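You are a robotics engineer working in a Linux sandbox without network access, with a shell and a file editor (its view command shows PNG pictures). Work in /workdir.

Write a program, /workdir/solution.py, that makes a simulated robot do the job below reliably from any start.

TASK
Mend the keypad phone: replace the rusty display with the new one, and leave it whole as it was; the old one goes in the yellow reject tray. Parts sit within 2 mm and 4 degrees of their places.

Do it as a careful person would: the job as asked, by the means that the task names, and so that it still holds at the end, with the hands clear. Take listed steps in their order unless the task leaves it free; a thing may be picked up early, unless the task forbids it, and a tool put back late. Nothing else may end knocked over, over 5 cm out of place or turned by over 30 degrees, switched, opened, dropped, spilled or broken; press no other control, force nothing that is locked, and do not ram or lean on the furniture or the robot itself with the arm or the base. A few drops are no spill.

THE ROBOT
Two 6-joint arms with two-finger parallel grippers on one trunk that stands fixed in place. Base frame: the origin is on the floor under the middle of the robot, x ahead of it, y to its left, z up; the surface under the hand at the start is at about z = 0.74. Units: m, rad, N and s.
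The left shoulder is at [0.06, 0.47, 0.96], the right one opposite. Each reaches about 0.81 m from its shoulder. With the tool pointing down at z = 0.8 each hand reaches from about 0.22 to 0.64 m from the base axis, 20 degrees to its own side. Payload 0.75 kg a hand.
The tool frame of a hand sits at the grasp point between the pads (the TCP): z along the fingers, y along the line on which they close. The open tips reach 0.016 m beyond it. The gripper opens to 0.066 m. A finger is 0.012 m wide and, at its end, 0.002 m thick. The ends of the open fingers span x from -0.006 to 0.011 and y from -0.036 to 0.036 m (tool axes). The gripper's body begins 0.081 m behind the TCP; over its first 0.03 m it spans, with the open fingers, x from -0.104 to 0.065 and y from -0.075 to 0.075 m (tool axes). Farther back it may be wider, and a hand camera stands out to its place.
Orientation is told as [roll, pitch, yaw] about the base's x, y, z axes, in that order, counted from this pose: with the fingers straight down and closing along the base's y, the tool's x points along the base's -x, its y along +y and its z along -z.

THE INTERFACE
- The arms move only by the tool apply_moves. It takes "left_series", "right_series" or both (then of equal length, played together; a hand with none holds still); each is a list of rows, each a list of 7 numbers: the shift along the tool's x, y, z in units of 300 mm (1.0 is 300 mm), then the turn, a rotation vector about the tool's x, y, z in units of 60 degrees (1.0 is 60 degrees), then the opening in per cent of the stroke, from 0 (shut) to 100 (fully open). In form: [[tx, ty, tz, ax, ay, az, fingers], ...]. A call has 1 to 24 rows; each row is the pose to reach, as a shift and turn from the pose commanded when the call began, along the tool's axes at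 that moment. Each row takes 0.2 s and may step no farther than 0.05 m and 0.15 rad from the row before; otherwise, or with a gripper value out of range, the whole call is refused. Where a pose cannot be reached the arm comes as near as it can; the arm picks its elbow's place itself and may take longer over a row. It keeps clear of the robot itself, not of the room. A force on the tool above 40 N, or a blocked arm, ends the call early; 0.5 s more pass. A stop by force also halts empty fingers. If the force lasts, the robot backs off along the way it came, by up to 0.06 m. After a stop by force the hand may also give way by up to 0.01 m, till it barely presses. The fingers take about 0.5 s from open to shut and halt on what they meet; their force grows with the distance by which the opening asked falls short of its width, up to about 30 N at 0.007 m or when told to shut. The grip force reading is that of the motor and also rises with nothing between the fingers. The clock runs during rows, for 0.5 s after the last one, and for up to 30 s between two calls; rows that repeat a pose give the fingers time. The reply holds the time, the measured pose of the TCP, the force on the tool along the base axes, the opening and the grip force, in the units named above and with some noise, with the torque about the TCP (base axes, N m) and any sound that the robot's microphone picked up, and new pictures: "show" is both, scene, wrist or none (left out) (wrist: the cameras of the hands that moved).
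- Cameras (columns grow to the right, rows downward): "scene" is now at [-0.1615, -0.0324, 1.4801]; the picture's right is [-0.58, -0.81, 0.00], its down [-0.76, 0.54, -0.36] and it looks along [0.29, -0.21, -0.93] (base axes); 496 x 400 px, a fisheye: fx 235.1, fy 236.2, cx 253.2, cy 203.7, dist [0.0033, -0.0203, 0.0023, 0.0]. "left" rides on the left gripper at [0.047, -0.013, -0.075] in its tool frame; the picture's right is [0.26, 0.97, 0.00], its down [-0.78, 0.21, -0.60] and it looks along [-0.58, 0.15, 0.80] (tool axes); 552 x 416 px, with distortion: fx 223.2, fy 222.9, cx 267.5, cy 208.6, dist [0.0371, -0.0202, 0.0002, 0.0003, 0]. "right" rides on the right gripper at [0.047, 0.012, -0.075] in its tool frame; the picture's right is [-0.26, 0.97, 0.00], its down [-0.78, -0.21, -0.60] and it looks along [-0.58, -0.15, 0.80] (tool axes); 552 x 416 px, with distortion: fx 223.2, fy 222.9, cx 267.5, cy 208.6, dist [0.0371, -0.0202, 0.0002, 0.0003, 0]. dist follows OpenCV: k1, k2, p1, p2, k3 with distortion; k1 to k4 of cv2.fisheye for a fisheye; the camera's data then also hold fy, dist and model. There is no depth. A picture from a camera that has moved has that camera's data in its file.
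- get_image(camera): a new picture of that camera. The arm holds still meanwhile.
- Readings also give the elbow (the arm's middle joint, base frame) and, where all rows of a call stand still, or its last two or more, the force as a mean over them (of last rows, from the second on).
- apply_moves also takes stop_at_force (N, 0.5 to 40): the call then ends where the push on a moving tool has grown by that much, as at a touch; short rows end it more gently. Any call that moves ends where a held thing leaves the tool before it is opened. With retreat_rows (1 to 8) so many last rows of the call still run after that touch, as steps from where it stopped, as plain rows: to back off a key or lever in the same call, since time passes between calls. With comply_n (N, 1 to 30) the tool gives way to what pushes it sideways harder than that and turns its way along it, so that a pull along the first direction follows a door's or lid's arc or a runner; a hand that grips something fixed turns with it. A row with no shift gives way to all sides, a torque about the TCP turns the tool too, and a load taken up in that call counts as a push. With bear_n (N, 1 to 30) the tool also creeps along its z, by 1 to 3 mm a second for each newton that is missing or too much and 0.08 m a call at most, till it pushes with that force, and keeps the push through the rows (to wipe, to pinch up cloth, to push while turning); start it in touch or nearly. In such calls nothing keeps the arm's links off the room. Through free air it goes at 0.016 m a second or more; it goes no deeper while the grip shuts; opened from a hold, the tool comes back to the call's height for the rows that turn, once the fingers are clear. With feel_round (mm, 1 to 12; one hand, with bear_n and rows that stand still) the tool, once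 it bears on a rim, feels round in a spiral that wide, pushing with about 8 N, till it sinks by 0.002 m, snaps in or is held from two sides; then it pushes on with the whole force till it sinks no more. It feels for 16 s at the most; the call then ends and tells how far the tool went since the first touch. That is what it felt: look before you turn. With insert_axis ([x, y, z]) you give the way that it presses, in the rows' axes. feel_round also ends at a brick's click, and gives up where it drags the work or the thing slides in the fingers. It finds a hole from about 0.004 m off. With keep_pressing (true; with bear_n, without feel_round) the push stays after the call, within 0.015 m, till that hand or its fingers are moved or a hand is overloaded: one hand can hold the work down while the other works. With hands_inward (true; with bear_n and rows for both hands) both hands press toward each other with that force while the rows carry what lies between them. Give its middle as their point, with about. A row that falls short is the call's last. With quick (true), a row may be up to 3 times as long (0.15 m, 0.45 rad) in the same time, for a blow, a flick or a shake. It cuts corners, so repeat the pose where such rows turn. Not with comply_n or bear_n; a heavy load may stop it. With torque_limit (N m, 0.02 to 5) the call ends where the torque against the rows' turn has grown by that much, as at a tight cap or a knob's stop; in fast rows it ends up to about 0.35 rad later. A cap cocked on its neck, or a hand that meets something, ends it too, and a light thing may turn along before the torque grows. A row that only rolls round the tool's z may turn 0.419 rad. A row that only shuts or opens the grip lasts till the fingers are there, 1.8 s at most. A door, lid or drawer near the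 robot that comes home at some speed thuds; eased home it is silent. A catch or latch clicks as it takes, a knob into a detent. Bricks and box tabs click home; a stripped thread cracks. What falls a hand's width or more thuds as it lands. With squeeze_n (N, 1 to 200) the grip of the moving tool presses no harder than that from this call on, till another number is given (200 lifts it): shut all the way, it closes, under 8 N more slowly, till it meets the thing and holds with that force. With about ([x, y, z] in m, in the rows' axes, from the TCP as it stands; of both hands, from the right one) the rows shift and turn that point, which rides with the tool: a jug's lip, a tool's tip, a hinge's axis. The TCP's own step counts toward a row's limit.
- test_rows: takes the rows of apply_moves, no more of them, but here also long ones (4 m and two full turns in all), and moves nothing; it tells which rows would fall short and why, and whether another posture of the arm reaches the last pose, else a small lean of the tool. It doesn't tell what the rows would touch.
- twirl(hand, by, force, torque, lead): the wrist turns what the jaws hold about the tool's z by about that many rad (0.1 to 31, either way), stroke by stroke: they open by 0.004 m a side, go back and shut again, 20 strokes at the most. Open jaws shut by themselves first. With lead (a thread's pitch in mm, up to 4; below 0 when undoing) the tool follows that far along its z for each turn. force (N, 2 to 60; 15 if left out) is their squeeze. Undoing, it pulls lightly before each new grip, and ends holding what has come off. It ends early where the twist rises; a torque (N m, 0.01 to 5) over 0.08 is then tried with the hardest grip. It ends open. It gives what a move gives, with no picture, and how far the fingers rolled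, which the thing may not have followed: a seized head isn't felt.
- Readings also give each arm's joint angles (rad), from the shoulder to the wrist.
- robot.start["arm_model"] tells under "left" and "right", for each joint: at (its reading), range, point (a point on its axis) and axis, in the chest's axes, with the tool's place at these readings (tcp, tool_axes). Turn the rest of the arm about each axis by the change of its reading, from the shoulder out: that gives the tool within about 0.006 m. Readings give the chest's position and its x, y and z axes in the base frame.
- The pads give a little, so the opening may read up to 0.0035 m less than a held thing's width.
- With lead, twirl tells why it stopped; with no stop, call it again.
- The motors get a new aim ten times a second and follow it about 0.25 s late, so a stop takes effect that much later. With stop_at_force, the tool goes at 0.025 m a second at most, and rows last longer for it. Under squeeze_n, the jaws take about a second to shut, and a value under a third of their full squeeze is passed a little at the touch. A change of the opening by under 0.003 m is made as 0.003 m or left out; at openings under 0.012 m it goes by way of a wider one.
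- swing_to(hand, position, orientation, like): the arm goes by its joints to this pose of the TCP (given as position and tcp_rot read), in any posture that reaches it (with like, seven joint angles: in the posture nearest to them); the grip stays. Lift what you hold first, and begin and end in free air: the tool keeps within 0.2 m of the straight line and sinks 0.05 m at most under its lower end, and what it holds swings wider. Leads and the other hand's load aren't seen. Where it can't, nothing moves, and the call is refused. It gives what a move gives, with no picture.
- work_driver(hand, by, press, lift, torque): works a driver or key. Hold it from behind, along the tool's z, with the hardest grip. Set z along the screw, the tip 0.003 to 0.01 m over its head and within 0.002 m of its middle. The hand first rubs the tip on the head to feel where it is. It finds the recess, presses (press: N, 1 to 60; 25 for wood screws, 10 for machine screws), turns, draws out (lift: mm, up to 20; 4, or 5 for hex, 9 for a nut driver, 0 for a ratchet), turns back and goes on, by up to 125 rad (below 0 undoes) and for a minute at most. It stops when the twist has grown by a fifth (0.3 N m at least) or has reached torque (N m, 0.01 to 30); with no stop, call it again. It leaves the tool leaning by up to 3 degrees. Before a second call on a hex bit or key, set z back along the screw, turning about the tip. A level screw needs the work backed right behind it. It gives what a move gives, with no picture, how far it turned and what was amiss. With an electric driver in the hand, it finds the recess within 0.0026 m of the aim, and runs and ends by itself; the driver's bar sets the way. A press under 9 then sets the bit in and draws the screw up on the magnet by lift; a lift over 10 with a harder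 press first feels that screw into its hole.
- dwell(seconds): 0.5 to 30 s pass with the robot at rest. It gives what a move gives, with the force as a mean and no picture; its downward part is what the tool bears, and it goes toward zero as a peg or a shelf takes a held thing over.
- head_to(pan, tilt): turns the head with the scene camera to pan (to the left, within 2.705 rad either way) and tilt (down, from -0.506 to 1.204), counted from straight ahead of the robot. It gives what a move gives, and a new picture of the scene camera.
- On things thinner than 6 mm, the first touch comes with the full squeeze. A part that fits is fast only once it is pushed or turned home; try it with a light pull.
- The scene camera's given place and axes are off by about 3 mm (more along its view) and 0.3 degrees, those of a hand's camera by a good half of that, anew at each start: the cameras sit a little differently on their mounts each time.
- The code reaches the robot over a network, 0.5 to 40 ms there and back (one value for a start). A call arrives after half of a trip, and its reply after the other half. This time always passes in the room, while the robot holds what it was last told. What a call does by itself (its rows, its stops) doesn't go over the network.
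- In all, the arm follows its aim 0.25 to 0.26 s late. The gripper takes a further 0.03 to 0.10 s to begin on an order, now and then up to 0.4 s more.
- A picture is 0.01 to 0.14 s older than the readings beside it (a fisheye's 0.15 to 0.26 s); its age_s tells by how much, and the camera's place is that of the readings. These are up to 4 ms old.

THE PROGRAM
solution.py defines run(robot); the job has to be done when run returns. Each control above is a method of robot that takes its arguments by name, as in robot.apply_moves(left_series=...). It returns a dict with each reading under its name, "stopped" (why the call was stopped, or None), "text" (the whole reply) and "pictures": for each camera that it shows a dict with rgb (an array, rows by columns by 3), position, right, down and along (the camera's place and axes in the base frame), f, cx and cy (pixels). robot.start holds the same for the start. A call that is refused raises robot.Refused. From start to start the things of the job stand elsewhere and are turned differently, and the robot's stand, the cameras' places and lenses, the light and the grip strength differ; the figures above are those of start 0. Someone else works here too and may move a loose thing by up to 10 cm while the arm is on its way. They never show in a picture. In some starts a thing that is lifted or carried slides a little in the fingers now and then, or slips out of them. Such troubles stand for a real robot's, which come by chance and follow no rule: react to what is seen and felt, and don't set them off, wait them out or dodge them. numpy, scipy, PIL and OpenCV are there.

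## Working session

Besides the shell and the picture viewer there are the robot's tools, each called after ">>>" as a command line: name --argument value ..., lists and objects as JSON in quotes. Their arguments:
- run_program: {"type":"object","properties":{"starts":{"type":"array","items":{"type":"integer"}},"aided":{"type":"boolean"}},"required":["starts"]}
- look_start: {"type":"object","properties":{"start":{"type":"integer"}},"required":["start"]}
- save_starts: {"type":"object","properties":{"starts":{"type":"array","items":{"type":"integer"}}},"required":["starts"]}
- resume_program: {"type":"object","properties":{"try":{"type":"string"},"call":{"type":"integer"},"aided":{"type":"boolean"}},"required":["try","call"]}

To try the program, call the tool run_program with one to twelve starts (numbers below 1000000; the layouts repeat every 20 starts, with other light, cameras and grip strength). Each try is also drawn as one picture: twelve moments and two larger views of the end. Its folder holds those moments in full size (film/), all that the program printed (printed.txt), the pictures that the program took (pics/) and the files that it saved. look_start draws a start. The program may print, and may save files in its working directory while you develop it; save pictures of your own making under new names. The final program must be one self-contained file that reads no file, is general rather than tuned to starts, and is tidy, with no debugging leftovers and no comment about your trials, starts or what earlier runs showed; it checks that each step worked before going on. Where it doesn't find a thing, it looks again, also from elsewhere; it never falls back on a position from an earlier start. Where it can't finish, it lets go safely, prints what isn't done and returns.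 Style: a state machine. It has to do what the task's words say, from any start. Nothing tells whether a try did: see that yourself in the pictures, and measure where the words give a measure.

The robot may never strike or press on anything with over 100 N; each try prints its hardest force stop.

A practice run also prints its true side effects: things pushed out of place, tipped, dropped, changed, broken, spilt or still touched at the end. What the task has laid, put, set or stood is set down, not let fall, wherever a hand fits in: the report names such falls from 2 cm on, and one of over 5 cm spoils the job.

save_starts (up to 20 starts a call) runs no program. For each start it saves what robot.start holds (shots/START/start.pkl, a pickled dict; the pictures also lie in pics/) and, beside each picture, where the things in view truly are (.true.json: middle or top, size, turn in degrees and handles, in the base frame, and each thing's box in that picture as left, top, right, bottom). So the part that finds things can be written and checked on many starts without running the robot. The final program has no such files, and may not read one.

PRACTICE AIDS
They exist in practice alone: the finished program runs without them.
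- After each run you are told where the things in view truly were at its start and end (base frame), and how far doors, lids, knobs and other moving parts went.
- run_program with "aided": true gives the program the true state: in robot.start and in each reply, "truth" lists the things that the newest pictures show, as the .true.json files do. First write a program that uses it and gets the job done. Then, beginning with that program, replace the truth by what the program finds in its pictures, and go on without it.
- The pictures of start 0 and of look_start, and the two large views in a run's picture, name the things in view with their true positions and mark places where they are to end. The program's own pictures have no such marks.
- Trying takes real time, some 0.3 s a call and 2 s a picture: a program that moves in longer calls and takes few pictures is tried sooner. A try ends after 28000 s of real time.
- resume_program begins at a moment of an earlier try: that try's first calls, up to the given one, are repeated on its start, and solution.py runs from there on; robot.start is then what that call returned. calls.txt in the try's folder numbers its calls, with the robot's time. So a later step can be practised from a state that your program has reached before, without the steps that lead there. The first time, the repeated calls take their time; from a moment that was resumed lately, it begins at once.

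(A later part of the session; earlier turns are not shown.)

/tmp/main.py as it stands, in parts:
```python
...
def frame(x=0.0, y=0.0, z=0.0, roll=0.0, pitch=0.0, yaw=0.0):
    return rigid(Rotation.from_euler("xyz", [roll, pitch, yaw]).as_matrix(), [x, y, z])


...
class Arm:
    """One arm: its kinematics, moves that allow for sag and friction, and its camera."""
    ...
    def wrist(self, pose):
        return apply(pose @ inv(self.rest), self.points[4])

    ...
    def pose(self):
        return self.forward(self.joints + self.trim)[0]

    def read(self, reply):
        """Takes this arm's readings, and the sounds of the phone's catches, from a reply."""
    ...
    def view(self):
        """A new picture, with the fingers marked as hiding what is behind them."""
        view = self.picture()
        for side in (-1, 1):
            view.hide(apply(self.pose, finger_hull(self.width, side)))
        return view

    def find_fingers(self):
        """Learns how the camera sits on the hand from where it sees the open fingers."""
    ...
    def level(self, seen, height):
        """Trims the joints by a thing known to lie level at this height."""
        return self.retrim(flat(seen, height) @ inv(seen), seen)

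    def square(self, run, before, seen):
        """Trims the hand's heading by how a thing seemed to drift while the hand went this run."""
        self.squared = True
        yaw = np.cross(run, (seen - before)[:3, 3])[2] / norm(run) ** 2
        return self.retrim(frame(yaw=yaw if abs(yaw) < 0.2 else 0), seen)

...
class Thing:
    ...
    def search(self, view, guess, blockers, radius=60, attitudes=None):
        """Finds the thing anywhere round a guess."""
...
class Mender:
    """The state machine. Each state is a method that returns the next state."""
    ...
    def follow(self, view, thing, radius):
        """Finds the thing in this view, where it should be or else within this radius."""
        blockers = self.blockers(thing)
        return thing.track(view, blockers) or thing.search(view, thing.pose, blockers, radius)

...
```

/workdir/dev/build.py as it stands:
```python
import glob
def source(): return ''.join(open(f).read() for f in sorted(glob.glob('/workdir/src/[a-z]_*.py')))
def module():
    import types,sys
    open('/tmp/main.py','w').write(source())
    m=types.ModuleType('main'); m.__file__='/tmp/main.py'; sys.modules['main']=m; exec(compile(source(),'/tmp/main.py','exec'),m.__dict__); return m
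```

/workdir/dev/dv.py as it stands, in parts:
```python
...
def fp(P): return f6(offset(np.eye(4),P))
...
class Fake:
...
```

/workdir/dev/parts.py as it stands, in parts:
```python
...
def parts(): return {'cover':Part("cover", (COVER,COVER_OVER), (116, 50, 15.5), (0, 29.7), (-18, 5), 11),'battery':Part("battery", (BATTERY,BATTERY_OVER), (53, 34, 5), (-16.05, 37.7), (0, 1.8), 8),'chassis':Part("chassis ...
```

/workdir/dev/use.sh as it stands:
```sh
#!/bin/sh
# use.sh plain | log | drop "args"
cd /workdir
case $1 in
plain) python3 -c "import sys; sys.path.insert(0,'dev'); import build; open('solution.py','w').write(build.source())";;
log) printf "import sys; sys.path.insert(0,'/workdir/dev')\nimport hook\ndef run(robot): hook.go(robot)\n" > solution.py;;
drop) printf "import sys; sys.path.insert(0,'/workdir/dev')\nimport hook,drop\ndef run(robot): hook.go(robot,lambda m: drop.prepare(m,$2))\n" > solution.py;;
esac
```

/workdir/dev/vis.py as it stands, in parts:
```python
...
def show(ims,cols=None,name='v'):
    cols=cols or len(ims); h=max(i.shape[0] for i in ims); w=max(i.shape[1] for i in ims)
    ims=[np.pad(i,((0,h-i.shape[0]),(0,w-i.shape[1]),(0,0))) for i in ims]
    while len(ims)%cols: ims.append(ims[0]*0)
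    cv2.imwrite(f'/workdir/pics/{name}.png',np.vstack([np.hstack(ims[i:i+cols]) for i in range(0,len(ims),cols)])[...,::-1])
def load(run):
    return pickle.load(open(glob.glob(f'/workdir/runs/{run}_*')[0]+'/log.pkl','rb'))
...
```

>>> run_program --starts '[110,111,112,113,114,115,116,117,118,119]'

```text
start 110: the program ran to its end; ended at 689 s after 756 calls; force stops 0; side effects: none; picture: runs/058_start110/film.png
truly, at the start (base frame, m): new display middle [0.443, 0.103, 0.757], turned -95.0 degrees; front shell middle [0.385, -0.11, 0.771], turned -90.0 degrees; battery cover middle [0.385, -0.11, 0.778], turned -90.0 degrees; rejects top [0.305, 0.08, 0.744], turned -87.0 degrees; yellow reject tray middle [0.305, 0.08, 0.751], turned -87.0 degrees; parts board middle [0.443, 0.103, 0.747], turned -94.0 degrees; parts board middle [0.355, -0.31, 0.747], turned -90.0 degrees; leaflet middle [0.61, -0.123, 0.873], turned -90.0 degrees; yellow lead middle [0.289, 0.375, 0.742]
truly, at the end (base frame, m): new display middle [0.406, -0.11, 0.771], turned -90.0 degrees; front shell middle [0.385, -0.11, 0.771], turned -90.0 degrees; battery cover middle [0.385, -0.11, 0.778], turned -90.0 degrees; rusty display middle [0.305, 0.082, 0.746], turned -41.0 degrees; rejects top [0.305, 0.08, 0.744], turned -87.0 degrees; yellow lead middle [0.289, 0.375, 0.742]; parts board middle [0.355, -0.31, 0.747], turned -90.0 degrees; orange keypad phone middle [0.546, 0.328, 0.772], turned -90.0 degrees; purple phone middle [0.567, 0.416, 0.772], turned -90.0 degrees; green phone middle [0.564, 0.504, 0.772], turned -90.0 degrees; yellow reject tray middle [0.305, 0.08, 0.751], turned -87.0 degrees; parts board middle [0.443, 0.103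, 0.747], turned -94.0 degrees; leaflet middle [0.61, -0.123, 0.873], turned -90.0 degrees
rusty display to reject tray: the right arm stopped: stopped in row 7 (right hand): the held thing left the tool; the commanded pose is now the measured one
new display to jig: the right arm stopped: stopped in row 7 (right hand): the held thing left the tool; the commanded pose is now the measured one

start 111: the program ran to its end; ended at 537 s after 582 calls; force stops 0; side effects: none; picture: runs/058_start111/film.png
truly, at the start (base frame, m): new display middle [0.459, 0.013, 0.757], turned -121.0 degrees; front shell middle [0.385, -0.11, 0.771], turned -90.0 degrees; battery cover middle [0.385, -0.11, 0.778], turned -90.0 degrees; rejects top [0.305, 0.08, 0.744], turned -87.0 degrees; yellow reject tray middle [0.305, 0.08, 0.751], turned -87.0 degrees; parts board middle [0.355, -0.31, 0.747], turned -90.0 degrees; parts board middle [0.459, 0.013, 0.747], turned -120.0 degrees; yellow small plug middle [0.431, 0.354, 0.744], turned -90.0 degrees; yellow lead middle [0.289, 0.375, 0.742]; orange keypad phone middle [0.546, 0.328, 0.772], turned -90.0 degrees; leaflet middle [0.7, -0.053, 0.873], turned -85.0 degrees; yellow wide plug middle [0.431, 0.396, 0.744], turned -90.0 degrees; purple phone middle [0.567, 0.416, 0.772], turned -90.0 degrees
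truly, at the end (base frame, m): new display middle [0.406, -0.11, 0.771], turned -90.0 degrees; front shell middle [0.385, -0.11, 0.771], turned -90.0 degrees; battery cover middle [0.385, -0.11, 0.778], turned -90.0 degrees; rusty display middle [0.306, 0.081, 0.746], turned -178.0 degrees; rejects top [0.305, 0.08, 0.744], turned -87.0 degrees; yellow lead middle [0.289, 0.375, 0.742]; parts board middle [0.355, -0.31, 0.747], turned -90.0 degrees; orange keypad phone middle [0.546, 0.328, 0.772], turned -90.0 degrees; purple phone middle [0.567, 0.416, 0.772], turned -90.0 degrees; green phone middle [0.564, 0.504, 0.772], turned -90.0 degrees; yellow reject tray middle [0.305, 0.08, 0.751], turned -87.0 degrees

start 112: the program ran to its end; ended at 502 s after 534 calls; force stops 0; side effects: none; picture: runs/058_start112/film.png
truly, at the start (base frame, m): new display middle [0.426, 0.072, 0.757], turned -83.0 degrees; front shell middle [0.385, -0.11, 0.771], turned -90.0 degrees; battery cover middle [0.385, -0.11, 0.778], turned -90.0 degrees; rejects top [0.305, 0.08, 0.744], turned -87.0 degrees; yellow reject tray middle [0.305, 0.08, 0.751], turned -87.0 degrees; parts board middle [0.426, 0.072, 0.747], turned -82.0 degrees; parts board middle [0.355, -0.31, 0.747], turned -90.0 degrees; yellow small plug middle [0.431, 0.354, 0.744], turned -90.0 degrees; leaflet middle [0.652, -0.067, 0.873], turned -79.0 degrees; yellow lead middle [0.289, 0.375, 0.742]; orange keypad phone middle [0.546, 0.328, 0.772], turned -90.0 degrees; yellow wide plug middle [0.431, 0.396, 0.744], turned -90.0 degrees
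truly, at the end (base frame, m): new display middle [0.406, -0.11, 0.771], turned -90.0 degrees; front shell middle [0.385, -0.11, 0.771], turned -90.0 degrees; battery cover middle [0.385, -0.11, 0.778], turned -90.0 degrees; rusty display middle [0.306, 0.081, 0.746], turned -18.0 degrees; rejects top [0.305, 0.08, 0.744], turned -87.0 degrees; yellow lead middle [0.289, 0.375, 0.742]; parts board middle [0.355, -0.31, 0.747], turned -90.0 degrees; orange keypad phone middle [0.546, 0.328, 0.772], turned -90.0 degrees; purple phone middle [0.567, 0.416, 0.772], turned -90.0 degrees; green phone middle [0.564, 0.504, 0.772], turned -90.0 degrees; yellow reject tray middle [0.305, 0.08, 0.751], turned -87.0 degrees; parts board middle [0.426, 0.072, 0.747], turned -82.0 degrees

start 113: the program ran to its end; ended at 624 s after 669 calls; force stops 0; side effects: none; picture: runs/058_start113/film.png
truly, at the start (base frame, m): new display middle [0.422, 0.195, 0.757], turned -125.0 degrees; front shell middle [0.435, -0.06, 0.771], turned -90.0 degrees; battery cover middle [0.435, -0.06, 0.778], turned -90.0 degrees; rejects top [0.372, 0.066, 0.744], turned 6.0 degrees; yellow reject tray middle [0.372, 0.066, 0.751], turned 6.0 degrees; parts board middle [0.422, 0.195, 0.747], turned -124.0 degrees; parts board middle [0.405, -0.26, 0.747], turned -90.0 degrees; yellow lead middle [0.339, 0.425, 0.742]; leaflet middle [0.714, -0.122, 0.873], turned -103.0 degrees; orange keypad phone middle [0.596, 0.378, 0.772], turned -90.0 degrees
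truly, at the end (base frame, m): new display middle [0.456, -0.06, 0.771], turned -90.0 degrees; phone board middle [0.435, -0.06, 0.775], turned -90.0 degrees; front shell middle [0.435, -0.06, 0.771], turned -90.0 degrees; battery cover middle [0.435, -0.06, 0.778], turned -90.0 degrees; rusty display middle [0.373, 0.065, 0.746], turned -174.0 degrees; rejects top [0.372, 0.066, 0.744], turned 6.0 degrees; yellow lead middle [0.339, 0.425, 0.742]; parts board middle [0.405, -0.26, 0.747], turned -90.0 degrees; parts board middle [0.422, 0.195, 0.747], turned -124.0 degrees; orange keypad phone middle [0.596, 0.378, 0.772], turned -90.0 degrees; purple phone middle [0.617, 0.466, 0.772], turned -90.0 degrees; green phone middle [0.614, 0.554, 0.772], turned -90.0 degrees; yellow reject tray middle [0.372, 0.066, 0.751], turned 6.0 degrees

start 114: the program ran to its end; ended at 550 s after 576 calls; force stops 0; side effects: none; picture: runs/058_start114/film.png
truly, at the start (base frame, m): new display middle [0.431, 0.076, 0.757], turned -97.0 degrees; front shell middle [0.385, -0.11, 0.771], turned -90.0 degrees; battery cover middle [0.385, -0.11, 0.778], turned -90.0 degrees; rejects top [0.305, 0.08, 0.744], turned -87.0 degrees; yellow reject tray middle [0.305, 0.08, 0.751], turned -87.0 degrees; parts board middle [0.431, 0.076, 0.747], turned -96.0 degrees; parts board middle [0.355, -0.31, 0.747], turned -90.0 degrees; leaflet middle [0.643, -0.088, 0.873], turned -95.0 degrees; yellow small plug middle [0.431, 0.354, 0.744], turned -90.0 degrees; orange keypad phone middle [0.546, 0.328, 0.772], turned -90.0 degrees; yellow lead middle [0.289, 0.375, 0.742]; yellow wide plug middle [0.431, 0.396, 0.744], turned -90.0 degrees
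truly, at the end (base frame, m): new display middle [0.406, -0.11, 0.771], turned -90.0 degrees; front shell middle [0.385, -0.11, 0.771], turned -90.0 degrees; battery cover middle [0.385, -0.11, 0.778], turned -91.0 degrees; rusty display middle [0.305, 0.081, 0.746], turned -18.0 degrees; rejects top [0.305, 0.08, 0.744], turned -87.0 degrees; yellow lead middle [0.289, 0.375, 0.742]; parts board middle [0.355, -0.31, 0.747], turned -90.0 degrees; orange keypad phone middle [0.546, 0.328, 0.772], turned -90.0 degrees; purple phone middle [0.567, 0.416, 0.772], turned -90.0 degrees; green phone middle [0.564, 0.504, 0.772], turned -90.0 degrees; yellow reject tray middle [0.305, 0.08, 0.751], turned -87.0 degrees; parts board middle [0.431, 0.076, 0.747], turned -96.0 degrees

start 115: the program ran to its end; ended at 523 s after 525 calls; force stops 0; side effects: none; picture: runs/058_start115/film.png
truly, at the start (base frame, m): new display middle [0.476, 0.085, 0.757], turned -76.0 degrees; front shell middle [0.385, -0.11, 0.771], turned -90.0 degrees; battery cover middle [0.385, -0.11, 0.778], turned -90.0 degrees; rejects top [0.305, 0.08, 0.744], turned -87.0 degrees; yellow reject tray middle [0.305, 0.08, 0.751], turned -87.0 degrees; parts board middle [0.476, 0.085, 0.747], turned -75.0 degrees; yellow small plug middle [0.431, 0.354, 0.744], turned -90.0 degrees; orange keypad phone middle [0.546, 0.328, 0.772], turned -90.0 degrees; yellow lead middle [0.289, 0.375, 0.742]; parts board middle [0.355, -0.31, 0.747], turned -90.0 degrees; yellow wide plug middle [0.43, 0.396, 0.744], turned -90.0 degrees; leaflet middle [0.694, -0.094, 0.873], turned -85.0 degrees
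truly, at the end (base frame, m): new display middle [0.406, -0.11, 0.771], turned -90.0 degrees; front shell middle [0.385, -0.11, 0.771], turned -90.0 degrees; battery cover middle [0.385, -0.11, 0.778], turned -90.0 degrees; rusty display middle [0.307, 0.08, 0.746], turned -42.0 degrees; rejects top [0.308, 0.079, 0.744], turned -87.0 degrees; yellow lead middle [0.289, 0.375, 0.742]; parts board middle [0.355, -0.31, 0.747], turned -90.0 degrees; orange keypad phone middle [0.546, 0.328, 0.772], turned -90.0 degrees; purple phone middle [0.567, 0.416, 0.772], turned -90.0 degrees; green phone middle [0.564, 0.504, 0.772], turned -90.0 degrees; yellow reject tray middle [0.308, 0.079, 0.751], turned -87.0 degrees; parts board middle [0.476, 0.085, 0.747], turned -75.0 degrees

start 116: the program ran to its end; ended at 598 s after 729 calls; force stops 0; side effects: none; picture: runs/058_start116/film.png
truly, at the start (base frame, m): new display middle [0.467, 0.061, 0.757], turned -82.0 degrees; front shell middle [0.385, -0.11, 0.771], turned -90.0 degrees; battery cover middle [0.385, -0.11, 0.778], turned -90.0 degrees; rejects top [0.305, 0.08, 0.744], turned -87.0 degrees; yellow reject tray middle [0.305, 0.08, 0.751], turned -87.0 degrees; parts board middle [0.467, 0.061, 0.747], turned -81.0 degrees; leaflet middle [0.652, 0.004, 0.873], turned -84.0 degrees; parts board middle [0.355, -0.31, 0.747], turned -90.0 degrees; yellow small plug middle [0.431, 0.354, 0.744], turned -90.0 degrees; orange keypad phone middle [0.546, 0.328, 0.772], turned -90.0 degrees; yellow lead middle [0.289, 0.375, 0.742]; yellow wide plug middle [0.431, 0.396, 0.744], turned -90.0 degrees
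truly, at the end (base frame, m): new display middle [0.406, -0.11, 0.771], turned -90.0 degrees; front shell middle [0.385, -0.11, 0.771], turned -90.0 degrees; battery cover middle [0.385, -0.11, 0.778], turned -90.0 degrees; rusty display middle [0.307, 0.082, 0.746], turned -42.0 degrees; rejects top [0.305, 0.08, 0.744], turned -87.0 degrees; yellow lead middle [0.289, 0.375, 0.742]; parts board middle [0.355, -0.31, 0.747], turned -90.0 degrees; orange keypad phone middle [0.546, 0.328, 0.772], turned -90.0 degrees; purple phone middle [0.567, 0.416, 0.772], turned -90.0 degrees; green phone middle [0.564, 0.504, 0.772], turned -90.0 degrees; yellow reject tray middle [0.305, 0.08, 0.751], turned -87.0 degrees; parts board middle [0.467, 0.061, 0.747], turned -81.0 degrees

start 117: the program ran to its end; ended at 563 s after 401 calls; force stops 0; side effects: none; picture: runs/058_start117/film.png
truly, at the start (base frame, m): new display middle [0.474, 0.046, 0.757], turned -89.0 degrees; front shell middle [0.435, -0.06, 0.771], turned -90.0 degrees; battery cover middle [0.435, -0.06, 0.778], turned -90.0 degrees; rejects top [0.355, 0.13, 0.744], turned -87.0 degrees; yellow reject tray middle [0.355, 0.13, 0.751], turned -87.0 degrees; parts board middle [0.474, 0.046, 0.747], turned -88.0 degrees; parts board middle [0.405, -0.26, 0.747], turned -90.0 degrees; yellow lead middle [0.339, 0.425, 0.742]; leaflet middle [0.701, -0.035, 0.873], turned -84.0 degrees; orange keypad phone middle [0.596, 0.378, 0.772], turned -90.0 degrees
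truly, at the end (base frame, m): new display middle [0.474, 0.046, 0.757], turned -89.0 degrees; phone board middle [0.406, -0.163, 0.757], turned -90.0 degrees; blue battery middle [0.408, -0.281, 0.758], turned -91.0 degrees; front shell middle [0.435, -0.06, 0.771], turned -90.0 degrees; inner chassis middle [0.404, -0.224, 0.76], turned -90.0 degrees; battery cover middle [0.403, -0.341, 0.763], turned -90.0 degrees; rusty display middle [0.273, 0.062, 0.742], turned -95.0 degrees; rejects top [0.355, 0.13, 0.744], turned -87.0 degrees; yellow lead middle [0.339, 0.425, 0.742]; parts board middle [0.405, -0.26, 0.747], turned -90.0 degrees; brown pin plug middle [0.485, 0.522, 0.744], turned -90.0 degrees; yellow reject tray middle [0.355, 0.13, 0.751], turned -87.0 degrees; orange keypad phone middle [0.596, 0.378, 0.772], turned -90.0 degrees; purple phone middle [0.617, 0.466, 0.772], turned -90.0 degrees; green phone middle [0.614, 0.554, 0.772], turned -90.0 degrees
rusty display to reject tray: lost sight of the reject tray
rusty display to reject tray: the other hand's camera does not show it
rusty display to reject tray: the other hand's camera does not show it
rusty display to reject tray: the other hand's camera does not show it
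rusty display to reject tray: the other hand's camera does not show it
rusty display to reject tray: the other hand's camera does not show it
rusty display to reject tray: the other hand's camera does not show it
rusty display to reject tray: the other hand's camera does not show it
rusty display to reject tray: the other hand's camera does not show it
rusty display to reject tray: the other hand's camera does not show it
not done: rusty display to reject tray
not done: new display to jig
not done: board to jig
not done: chassis to jig
not done: battery to jig
not done: cover to jig

start 118: the program ran to its end; ended at 497 s after 539 calls; force stops 0; side effects: none; picture: runs/058_start118/film.png
truly, at the start (base frame, m): new display middle [0.47, -0.002, 0.757], turned -91.0 degrees; front shell middle [0.385, -0.11, 0.771], turned -90.0 degrees; battery cover middle [0.385, -0.11, 0.778], turned -90.0 degrees; rejects top [0.305, 0.08, 0.744], turned -87.0 degrees; parts board middle [0.355, -0.31, 0.747], turned -90.0 degrees; yellow reject tray middle [0.305, 0.08, 0.751], turned -87.0 degrees; leaflet middle [0.672, -0.092, 0.873], turned -78.0 degrees; parts board middle [0.47, -0.002, 0.747], turned -89.0 degrees; earpieces box middle [0.75, -0.536, 0.807], turned -103.0 degrees; yellow lead middle [0.289, 0.375, 0.742]; earpieces box middle [0.75, -0.53, 0.762], turned -96.0 degrees
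truly, at the end (base frame, m): new display middle [0.406, -0.11, 0.771], turned -90.0 degrees; front shell middle [0.385, -0.11, 0.771], turned -90.0 degrees; battery cover middle [0.385, -0.11, 0.778], turned -89.0 degrees; rusty display middle [0.306, 0.081, 0.746], turned -18.0 degrees; rejects top [0.305, 0.08, 0.744], turned -87.0 degrees; yellow lead middle [0.289, 0.375, 0.742]; parts board middle [0.355, -0.31, 0.747], turned -90.0 degrees; orange keypad phone middle [0.546, 0.328, 0.772], turned -90.0 degrees; purple phone middle [0.567, 0.416, 0.772], turned -90.0 degrees; green phone middle [0.564, 0.504, 0.772], turned -90.0 degrees; yellow reject tray middle [0.305, 0.08, 0.751], turned -87.0 degrees

start 119: the program ran to its end; ended at 564 s after 614 calls; force stops 0; side effects: none; picture: runs/058_start119/film.png
truly, at the start (base frame, m): new display middle [0.478, 0.092, 0.757], turned -130.0 degrees; front shell middle [0.385, -0.11, 0.771], turned -90.0 degrees; battery cover middle [0.385, -0.11, 0.778], turned -90.0 degrees; rejects top [0.305, 0.08, 0.744], turned -87.0 degrees; parts board middle [0.355, -0.31, 0.747], turned -90.0 degrees; yellow reject tray middle [0.305, 0.08, 0.751], turned -87.0 degrees; parts board middle [0.478, 0.092, 0.747], turned -129.0 degrees; leaflet middle [0.688, -0.135, 0.873], turned -84.0 degrees; yellow small plug middle [0.431, 0.354, 0.744], turned -90.0 degrees; yellow lead middle [0.289, 0.375, 0.742]; orange keypad phone middle [0.546, 0.328, 0.772], turned -90.0 degrees; yellow wide plug middle [0.431, 0.396, 0.744], turned -90.0 degrees
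truly, at the end (base frame, m): new display middle [0.406, -0.11, 0.771], turned -90.0 degrees; front shell middle [0.385, -0.11, 0.771], turned -90.0 degrees; battery cover middle [0.385, -0.11, 0.778], turned -90.0 degrees; rusty display middle [0.306, 0.081, 0.746], turned -41.0 degrees; rejects top [0.305, 0.08, 0.744], turned -87.0 degrees; yellow lead middle [0.289, 0.375, 0.742]; parts board middle [0.355, -0.31, 0.747], turned -90.0 degrees; orange keypad phone middle [0.546, 0.328, 0.772], turned -90.0 degrees; purple phone middle [0.567, 0.416, 0.772], turned -90.0 degrees; green phone middle [0.564, 0.504, 0.772], turned -90.0 degrees; yellow reject tray middle [0.305, 0.08, 0.751], turned -87.0 degrees; parts board middle [0.478, 0.092, 0.747], turned -129.0 degrees
new display to jig: the right arm does not reach that far
```

View /workdir/runs/058_start117/film.png

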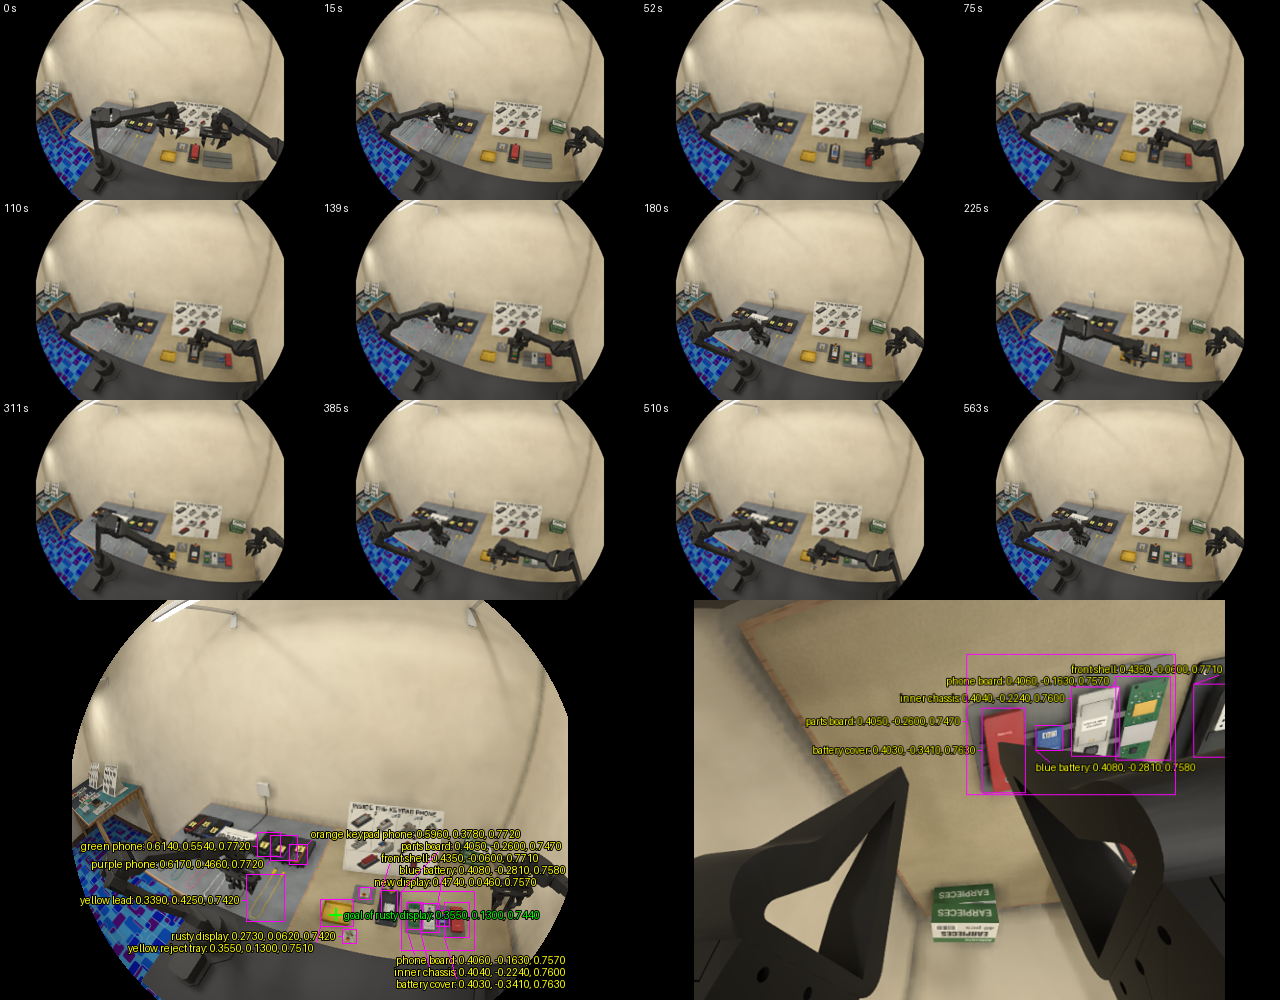

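```bash
cd /workdir; cat dev/replay.py | head -50; dev/use.sh log
```

```text
"""rebuilds the planner's state at a recorded moment"""
from hook import *
import ov
def state(run,n,name):
    R=[e for e in ov.recs(run) if e['n']<=n and e['ok']]; m=Mender(Fake(int(run.split('_')[1])%20)); S['m']=m; S['r']=Rob(m.robot); m.arm=m.arms[R[-1]['side']=='left']
    for t in (m.jig,m.rails,m.tray,*m.parts):
        for e in R:
            if e['name']==t.name:
                t.pose,t.score,t.cov=e['pose'],e['score'],e['cov']; t.sighting=inv(e['cam'])@e['pose']
                if isinstance(t,Part): t.body=t.faces[len(e['body'].edges)!=len(t.faces[0].edges)]
    part=[p for p in m.parts if p.name==name][0]
    part.handled=True; m.moves=m.moves[[p for p,_ in m.moves].index(part):]
    m.inside={p for p in m.parts[:5] if p is not part and (p.pose is None or norm((p.pose-m.jig.pose)[:2,3])<30)}
    return m
if __name__=='__main__':
    for a in sys.argv[1:]:
        run,n,name=a.split(':'); m=state(run,int(n),name); t=time.time(); LOG.clear()
        e=[e for e in ov.recs(run) if e['n']<=int(n) and e['name']==name][-1]; m.part.search(ov.viewof(run,e),e['pose'],[])
        print(a,'^'*m.part.overturned,f'{m.part.score:.2f}',f6(offset(m.jig.pose,m.part.pose)),'handy',m.handy()); LOG.clear(); m.free_grasps(m.part.pose); m.free_pushes(); print('\n'.join(LOG),f'{time.time()-t:.1f}s')
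```

>>> run_program --starts '[117,119]' --aided true

```text
start 117: the program ran to its end; ended at 632 s after 645 calls; force stops 0; side effects: none; picture: runs/059_start117/film.png
truly, at the start (base frame, m): new display middle [0.474, 0.046, 0.757], turned -89.0 degrees; front shell middle [0.435, -0.06, 0.771], turned -90.0 degrees; battery cover middle [0.435, -0.06, 0.778], turned -90.0 degrees; rejects top [0.355, 0.13, 0.744], turned -87.0 degrees; yellow reject tray middle [0.355, 0.13, 0.751], turned -87.0 degrees; parts board middle [0.474, 0.046, 0.747], turned -88.0 degrees; parts board middle [0.405, -0.26, 0.747], turned -90.0 degrees; yellow lead middle [0.339, 0.425, 0.742]; leaflet middle [0.701, -0.035, 0.873], turned -84.0 degrees; orange keypad phone middle [0.596, 0.378, 0.772], turned -90.0 degrees
truly, at the end (base frame, m): new display middle [0.456, -0.06, 0.771], turned -90.0 degrees; front shell middle [0.435, -0.06, 0.771], turned -90.0 degrees; battery cover middle [0.435, -0.06, 0.778], turned -90.0 degrees; rusty display middle [0.357, 0.131, 0.746], turned -87.0 degrees; rejects top [0.355, 0.13, 0.744], turned -87.0 degrees; yellow lead middle [0.339, 0.425, 0.742]; parts board middle [0.405, -0.26, 0.747], turned -90.0 degrees; brown pin plug middle [0.485, 0.522, 0.744], turned -90.0 degrees; yellow reject tray middle [0.355, 0.13, 0.751], turned -87.0 degrees; orange keypad phone middle [0.596, 0.378, 0.772], turned -90.0 degrees; purple phone middle [0.617, 0.466, 0.772], turned -90.0 degrees; green phone middle [0.614, 0.554, 0.772], turned -90.0 degrees

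start 119: the program ran to its end; ended at 524 s after 569 calls; force stops 0; side effects: none; picture: runs/059_start119/film.png
truly, at the start (base frame, m): new display middle [0.478, 0.092, 0.757], turned -130.0 degrees; front shell middle [0.385, -0.11, 0.771], turned -90.0 degrees; battery cover middle [0.385, -0.11, 0.778], turned -90.0 degrees; rejects top [0.305, 0.08, 0.744], turned -87.0 degrees; parts board middle [0.355, -0.31, 0.747], turned -90.0 degrees; yellow reject tray middle [0.305, 0.08, 0.751], turned -87.0 degrees; parts board middle [0.478, 0.092, 0.747], turned -129.0 degrees; leaflet middle [0.688, -0.135, 0.873], turned -84.0 degrees; yellow small plug middle [0.431, 0.354, 0.744], turned -90.0 degrees; yellow lead middle [0.289, 0.375, 0.742]; orange keypad phone middle [0.546, 0.328, 0.772], turned -90.0 degrees; yellow wide plug middle [0.431, 0.396, 0.744], turned -90.0 degrees
truly, at the end (base frame, m): new display middle [0.406, -0.11, 0.771], turned -90.0 degrees; front shell middle [0.385, -0.11, 0.771], turned -90.0 degrees; battery cover middle [0.385, -0.11, 0.778], turned -90.0 degrees; rusty display middle [0.308, 0.081, 0.746], turned -64.0 degrees; rejects top [0.305, 0.08, 0.744], turned -87.0 degrees; yellow lead middle [0.289, 0.375, 0.742]; parts board middle [0.355, -0.31, 0.747], turned -90.0 degrees; orange keypad phone middle [0.546, 0.328, 0.772], turned -90.0 degrees; purple phone middle [0.567, 0.416, 0.772], turned -90.0 degrees; green phone middle [0.564, 0.504, 0.772], turned -90.0 degrees; yellow reject tray middle [0.305, 0.08, 0.751], turned -87.0 degrees; parts board middle [0.478, 0.092, 0.747], turned -129.0 degrees
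```

```bash
cd /workdir/runs/058_start117; ls pics | wc -l; ls pics | grep png | tr '\n' ' ' | tail -c 1500; echo; cat pics/$(ls pics | grep json | tail -1) | head -c 900; echo; awk '$1>195' calls.txt | awk '{printf "%s:%s ", $1, substr($4,1,5)}' | head -c 2500; cat ../../dev/vis.py | head -20
```

```text
222
ht.png 000_scene.png 001_right.png 003_left.png 005_scene.png 008_right.png 010_right.png 012_right.png 016_scene.png 018_right.png 021_right.png 024_right.png 026_right.png 029_right.png 031_right.png 033_right.png 035_right.png 042_right.png 055_right.png 056_right.png 059_right.png 062_right.png 064_right.png 067_right.png 069_right.png 071_right.png 073_right.png 075_right.png 077_right.png 080_right.png 082_right.png 084_right.png 091_right.png 105_right.png 106_right.png 110_right.png 113_right.png 115_right.png 118_right.png 120_right.png 122_right.png 124_right.png 132_right.png 144_right.png 145_right.png 148_right.png 151_right.png 153_right.png 155_right.png 158_right.png 160_right.png 162_right.png 164_right.png 170_right.png 183_right.png 184_right.png 188_scene.png 190_left.png 193_left.png 196_left.png 199_scene.png 201_right.png 203_right.png 207_right.png 209_right.png 211_right.png 213_right.png 215_right.png 221_right.png 233_right.png 239_left.png 243_left.png 245_left.png 248_left.png 251_left.png 253_left.png 255_left.png 257_left.png 259_left.png 265_left.png 271_left.png 281_left.png 288_right.png 292_right.png 296_right.png 302_left.png 308_left.png 314_right.png 320_left.png 325_left.png 332_right.png 338_left.png 343_left.png 350_right.png 355_left.png 360_left.png 367_right.png 372_left.png 378_left.png 384_right.png 390_left.png 395_left.png 401_right.png 407_left.png 412_left.png 419_right.png 424_left.png 429_left.png 436_right.png 441_left.png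 
{"position": [0.1844, 0.1286, 0.8693], "right": [0.0126, 0.998, -0.0618], "down": [0.7929, 0.0278, 0.6088], "along": [0.6093, -0.0566, -0.7909], "f": 223.2, "cx": 267.5, "cy": 208.6, "fy": 222.9, "dist": [0.0371, -0.0202, 0.0002, 0.0003, 0], "model": "radial", "age_s": 0.117}
196:apply 197:apply 198:apply 199:apply 200:apply 201:apply 202:apply 203:apply 204:get_i 205:apply 206:swing 207:apply 208:apply 209:get_i 210:apply 211:apply 212:apply 213:get_i 214:apply 215:get_i 216:apply 217:apply 218:get_i 219:apply 220:get_i 221:apply 222:get_i 223:apply 224:get_i 225:apply 226:get_i 227:apply 228:get_i 229:apply 230:apply 231:apply 232:apply 233:get_i 234:apply 235:apply 236:swing 237:apply 238:apply 239:get_i 240:apply 241:apply 242:apply 243:apply 244:apply 245:apply 246:apply 247:apply 248:get_i 249:apply 250:swing 251:apply 252:apply 253:apply 254:get_i 255:apply 256:apply 257:apply 258:get_i 259:apply 260:apply 261:apply 262:get_i 263:apply 264:swing 265:apply 266:apply 267:get_i 268:apply 269:apply 270:swing 271:apply 272:get_i 273:apply 274:swing 275:apply 276:apply 277:apply 278:get_i 279:apply 280:swing 281:apply 282:apply 283:get_i 284:apply 285:apply 286:swing 287:apply 288:get_i 289:apply 290:swing 291:apply 292:apply 293:apply 294:get_i 295:apply 296:swing 297:apply 298:apply 299:get_i 300:apply 301:apply 302:swing 303:apply 304:get_i 305:apply 306:swing 307:apply 308:apply 309:apply 310:get_i 311:apply 312:swing 313:apply 314:apply 315:get_i 316:apply 317:apply 318:swing 319:apply 320:get_i 321:apply 322:swing 323:apply 324:apply 325:apply 326:get_i 327:apply 328:swing 329:apply 330:apply 331:get_i 332:apply 333:apply 334:swing 335:apply 336:get_i 337:apply 338:swing 339:apply 340:apply 341:apply 342:get_i 343:apply 344:swing 345:apply 346:apply 347:get_i 348:apply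 349:apply 350:swing 351:apply 352:get_i 353:apply 354:swing 355:apply 356:apply 357:apply 358:get_i 359:apply 360:swing 361:apply 362:apply 363:get_i 364:apply 365:apply 366:swing 367:apply 368:get_i 369:apply 370:swing 371:apply 372:apply 373:apply 374:get_i 375:apply 376:swing 377:apply 378:apply 379:get_i 380:apply 381:apply 382:swing 383:apply 384:get_i 385:apply 386:swing 387:apply 388:apply 389:apply 390:get_i 391:apply 392:swing 393:apply 394:apply 395:get_i 396:apply 397:apply 398:swing 399:swing 400:apply 401:swing import numpy as np, cv2, pickle, glob, json
from scipy.spatial.transform import Rotation as Rot
from scipy.optimize import least_squares
np.set_printoptions(precision=4, suppress=True, linewidth=200)
R0 = np.diag([-1.0, 1.0, -1.0])
def rpy2R(r): return Rot.from_euler('xyz', r).as_matrix() @ R0
def T(R=None,p=(0,0,0)):
    M=np.eye(4); M[:3,3]=p
    if R is not None: M[:3,:3]=R
    return M
def twist(v): return T(Rot.from_rotvec(v[3:]).as_matrix(),v[:3])
def untwist(M): return np.r_[M[:3,3],Rot.from_matrix(M[:3,:3]).as_rotvec()]
inv=np.linalg.inv
def ap(M,P): return np.asarray(P)@M[:3,:3].T+M[:3,3]
def fmt(M):
    v=untwist(M); return '['+' '.join(f'{x*1000:.2f}' for x in v[:3])+' | '+' '.join(f'{np.degrees(x):.2f}' for x in v[3:])+']'
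class Cam:
    def __init__(s,d):
        s.rgb=d['rgb']; s.f=d['f']; s.fy=d['fy']; s.cx=d['cx']; s.cy=d['cy']; s.k=np.array(d['dist'],float)
        R=np.array([d['right'],d['down'],d['along']]).T; U,_,V=np.linalg.svd(R)
```

```bash
cd /workdir/dev; python3 - <<'E'
from dv import *
ims=[]
for n in ('196_left','233_right','243_left','265_left','271_left','281_left','288_right','292_right','296_right','302_left','308_left','320_left'):
    im=cv2.imread(f'/workdir/runs/058_start117/pics/{n}.png')[...,::-1].copy(); j=json.load(open(f'/workdir/runs/058_start117/pics/{n}.json'))
    cv2.putText(im,n+' '+str(j['position']),(4,14),0,.5,(255,255,0),1,cv2.LINE_AA); ims.append(cv2.resize(im,None,fx=.8,fy=.8,interpolation=cv2.INTER_AREA))
show(ims,4)
E
```

```text
(no output)
```

View /workdir/pics/v.png

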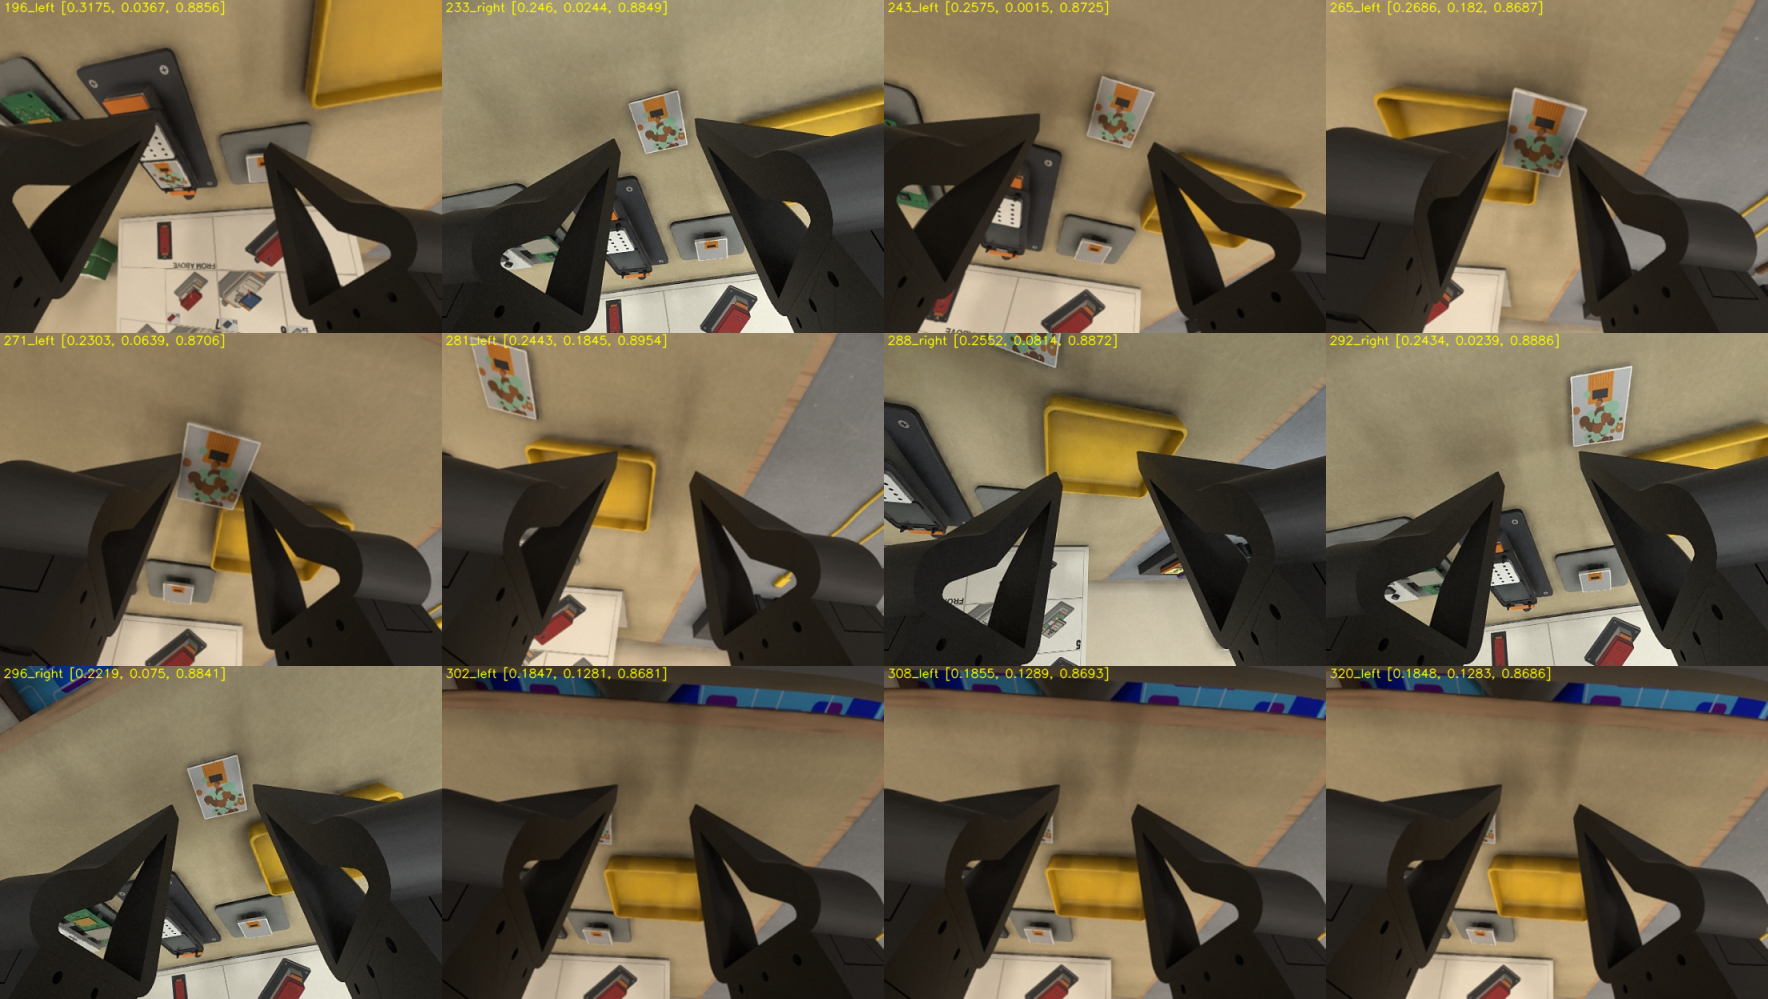

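```bash
cd /workdir; grep -h -E '^\s+(level|square) left' runs/05[6-9]_*/log.txt | sed 's/\[[^]]*\] -> \[[^]]*\]//' | cut -c1-150 | head -40; echo; grep -h -E '^\s+(level|square) right' runs/05[6-9]_*/log.txt | sed 's/\[[^]]*\] -> \[[^]]*\]//' | cut -c1-150 | head -16; ls runs/058_start117; cat dev/../src/c_view.py | sed -n 1,30p
```

```text
  level left [9.24 2.09 0.00 | 24 -105 -1] trim [  51.   -9.   32. -128.  -45.  121.]
  square left  trim [  51.   -9.   32. -128.  -45.  132.]
  level left [-3.74 -1.32 0.00 | -27 77 -1] trim [ 23.  26. -33. -55.  28.  80.]
  level left [0.10 0.03 0.00 | 1 -2 -0] trim [ 24.  26. -31. -57.  26.  81.]
  level left [7.22 0.03 0.00 | 0 -83 0] trim [ 33. -20.  47. -86. -61.  74.]
  level left [-4.06 -2.10 0.00 | -32 62 -1] trim [  7.  -1.   7. -18. -21.  36.]
  square left  trim [  9.   3.  -0. -20. -14. -24.]
  level left [-0.19 0.02 0.00 | 0 4 -0] trim [  7.   7.  -8. -17.  -7. -25.]
  level left [2.95 -0.09 0.00 | -1 -35 0] trim [ 14.  -9.  20. -35. -28.  33.]
  square left  trim [ 14.  -9.  20. -35. -28.  25.]
  level left [-1.92 -0.06 0.00 | -2 60 -1] trim [ -3.  46. -92.  14.  66.  -3.]
  level left [-0.02 0.09 0.00 | 2 0 0] trim [ -2.  48. -96.  13.  70.  -3.]
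  level left [2.92 -1.96 0.00 | -22 -33 0] trim [  8. -20.  39. -21. -55.  21.]
  square left  trim [  8. -20.  39. -21. -54.  48.]
  level left [-1.90 -0.33 0.00 | -5 29 0] trim [ -2.  -6.  11.   4. -23.  30.]
  level left [-0.31 -0.24 0.00 | -5 6 -0] trim [ -5.  -6.   9.  12. -21.  24.]
  level left [0.23 -1.41 0.00 | -16 -3 0] trim [ -3.  -9.  16.   7. -23.  -6.]
  square left  trim [ -3.  -9.  17.   6. -23.  65.]
  level left [-2.52 -0.63 0.00 | -12 49 0] trim [-21.   9. -18.  53.  22.  27.]
  level left [-0.26 0.15 -0.00 | 3 5 0] trim [-22.  13. -26.  55.  31.  26.]
  level left [4.72 -1.02 0.00 | -12 -55 1] trim [ 16. -31.  66. -44. -73.  31.]
  level left [-2.25 -1.12 0.00 | -17 34 -0] trim [  0. -24.  50.  -3. -50.  -4.]
  square left  trim [  1. -23.  48.  -4. -48. -38.]
  level left [0.12 0.41 0.00 | 9 -3 -0] trim [  4. -21.  44. -14. -42. -29.]
  level left [5.79 -2.06 -0.00 | -24 -67 1] trim [ 23. -28.  58. -59. -83.  58.]
  square left  trim [ 23. -27.  58. -59. -83.  95.]
  level left [-3.72 -1.16 -0.00 | -22 71 0] trim [ -3.   2.   0.   9. -16.  47.]
  level left [-0.23 0.03 0.00 | 1 5 0] trim [-5.  5. -6. 12. -9. 45.]
  level left [3.02 -2.16 0.00 | -25 -34 0] trim [  8. -22.  42. -21. -58.  20.]
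  square left  trim [  8. -22.  41. -21. -58.  48.]
  level left [-2.00 -0.17 0.00 | -3 31 0] trim [ -2.  -6.   9.   4. -21.  31.]
  level left [-0.44 -0.24 0.00 | -5 9 -0] trim [ -6.  -3.   4.  14. -15.  23.]
  level left [5.76 -2.15 0.00 | -25 -66 1] trim [ 22. -28.  58. -57. -82.  55.]
  square left  trim [ 22. -28.  58. -57. -82.  87.]
  level left [-2.93 -1.41 0.00 | -37 77 0] trim [ -9.   2.   3.  25. -21.  31.]
  level left [0.20 0.54 0.00 | 11 -4 -0] trim [ -5.   5.  -5.  13. -13.  39.]
  level left [6.81 -2.12 0.00 | -25 -80 1] trim [ 29. -29.  65. -75. -94.  74.]
  square left  trim [ 29. -29.  66. -75. -94. 102.]
  level left [-4.69 -1.80 0.00 | -33 86 0] trim [ -5.   3.   1.  12. -19.  42.]
  level left [-0.18 0.13 0.00 | 3 4 0] trim [ -5.   7.  -6.  13. -11.  42.]

  level right [4.66 -0.25 0.00 | -4 -70 0] trim [ 26. -24.  49. -67. -65.  59.]
  square right  trim [ 26. -25.  50. -66. -66.  45.]
  level right [-0.90 -0.95 0.69 | -10 9 -0] trim [ 26. -17.  34. -65. -44.  44.]
  level right [3.91 1.64 0.00 | 25 -60 -1] trim [ 12. -35.  63. -29. -88.  29.]
  square right  trim [ 10. -35.  63. -25. -89. -33.]
  level right [-0.92 -0.12 0.33 | -1 9 -0] trim [  7. -32.  55. -18. -77. -39.]
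  level right [0.75 1.83 0.00 | 23 -9 -0] trim [ -4. -15.  27.   9. -35.  -7.]
  square right  trim [ -4. -15.  27.   8. -35.   7.]
  level right [-1.46 -0.53 0.50 | -5 15 -0] trim [ -7.  -7.  10.  17. -13.   0.]
  level right [-1.32 0.85 0.00 | 10 16 0] trim [ -9.   2.  -3.  21.   5. -17.]
  square right  trim [-9.  1. -3. 21.  4. 10.]
  level right [-0.89 -0.57 0.58 | -6 9 -0] trim [-10.   7. -15.  24.  21.   7.]
  level right [3.07 1.22 0.00 | 15 -38 -0] trim [  9. -23.  42. -22. -55.  19.]
  square right  trim [  9. -23.  42. -22. -55.   5.]
  level right [-1.30 -1.15 0.69 | -11 13 -0] trim [  8. -13.  22. -19. -28.   3.]
  level right [5.55 -1.97 0.00 | -30 -84 1] trim [ 34. -25.  51. -90. -61.  69.]
calls.txt
film
film.png
pics
printed.txt
solution.py

# ---------------------------------------------------------------- seeing

# score: the share of the edge points in view that were found; count: how many were in view;
# firm: the same share for the body's ends or its sides, whichever did worse
Fit = namedtuple("Fit", "body pose cov score count firm")


class View:
    """One picture and the pose of the camera that took it."""

    def __init__(self, picture, pose):
        self.picture, self.pose = picture, pose
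        rgb = picture["rgb"].astype(np.float32)
        self.rgb = rgb * (150 / max(np.percentile(rgb, 75), 40))
        self.hidden = np.zeros(rgb.shape[:2], np.uint8)

    def project(self, points):
        """Pixel coordinates of points in the base frame."""
        picture, k = self.picture, self.picture["dist"]
        local = apply(inv(self.pose), points)
        xy = local[..., :2] / np.maximum(local[..., 2:], 1.0)
        r2 = np.sum(xy ** 2, axis=-1, keepdims=True) + 1e-12
        if picture["model"] == "fisheye":
            angle = np.arctan(np.sqrt(r2))
            xy = xy * angle * np.polyval([*k[::-1], 1], angle ** 2) / np.sqrt(r2)
        else:
            r2, skew = np.minimum(r2, 3.0), np.array([k[3], k[2]])
            gain = np.polyval([k[4], k[1], k[0], 1], r2) + 2 * (xy @ skew)[..., None]
            xy = xy * gain + r2 * skew
```

```bash
cd /workdir/dev; cat > r117.py <<'E'
from dv import *
D='/workdir/runs/058_start117/pics/'
def pic(n):
    j=json.load(open(D+n+'.json')); j['rgb']=cv2.imread(D+n+'.png')[...,::-1].copy(); return j
class Rb(Fake):
    def get_image(s,camera): return {'pictures':{camera:pic(s.next)}}
rb=Rb(17); rb.start['pictures']['left']=pic('000_left')
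m=Mender(rb); L=m.arms[1]; m.arm=L
print('told',fp(L.told_mount))
E
python3 - <<'E'
exec(open('r117.py').read())
rb0=Fake(17); L0=Arm(rb0,'left',[]); L.told_mount=L.mount=L0.told_mount
rb.next='003_left'; print(L.find_fingers(), fp(L.mount))
old=m.parts[4]
rb.next='193_left'; v=L.view(); print('hand',fp(L.pose),'stretch',norm(L.wrist(L.pose)-L.points[1]),L.joints)
print(old.search(v,frame(456,-60,769),[]),old.score,fp(old.pose))
old.pose=L.level(old.pose,old.pose[2,3]); print('trim',L.trim*1000,fp(old.pose))
start,before=L.pose,old.pose
rb.next='196_left'; v=L.view(); print('hand',fp(L.pose)); print(m.follow(v,old,30),old.score,fp(old.pose))
old.pose=L.square((L.pose-start)[:3,3],before,old.pose); print('trim',L.trim*1000,fp(old.pose))
E
```

```text
told [25.42 -10.96 34.21 | 1626 2114 698]
True [-46.41 -12.03 93.62 | 1630 2110 701]
hand [430.04 -42.89 810.39 | -65 -245 -528] stretch 589.9247133051734 [ 0.98  1.05  0.66 -0.12  1.22  0.48]
True 0.9575757575757575 [459.06 -60.22 765.38 | -16 -19 -81]
trim [ -2.18  39.1  -83.92   9.32  68.26 -10.91] [458.22 -59.46 765.38 | 0 0 -81]
hand [384.53 8.59 809.70 | -57 -221 -530]
True 0.7454545454545455 [457.60 -67.89 765.46 | 39 19 -83]
trim [  4.32  46.06 -97.15 -11.2   86.13  92.04] [464.04 -61.17 765.46 | 39 21 5]
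```

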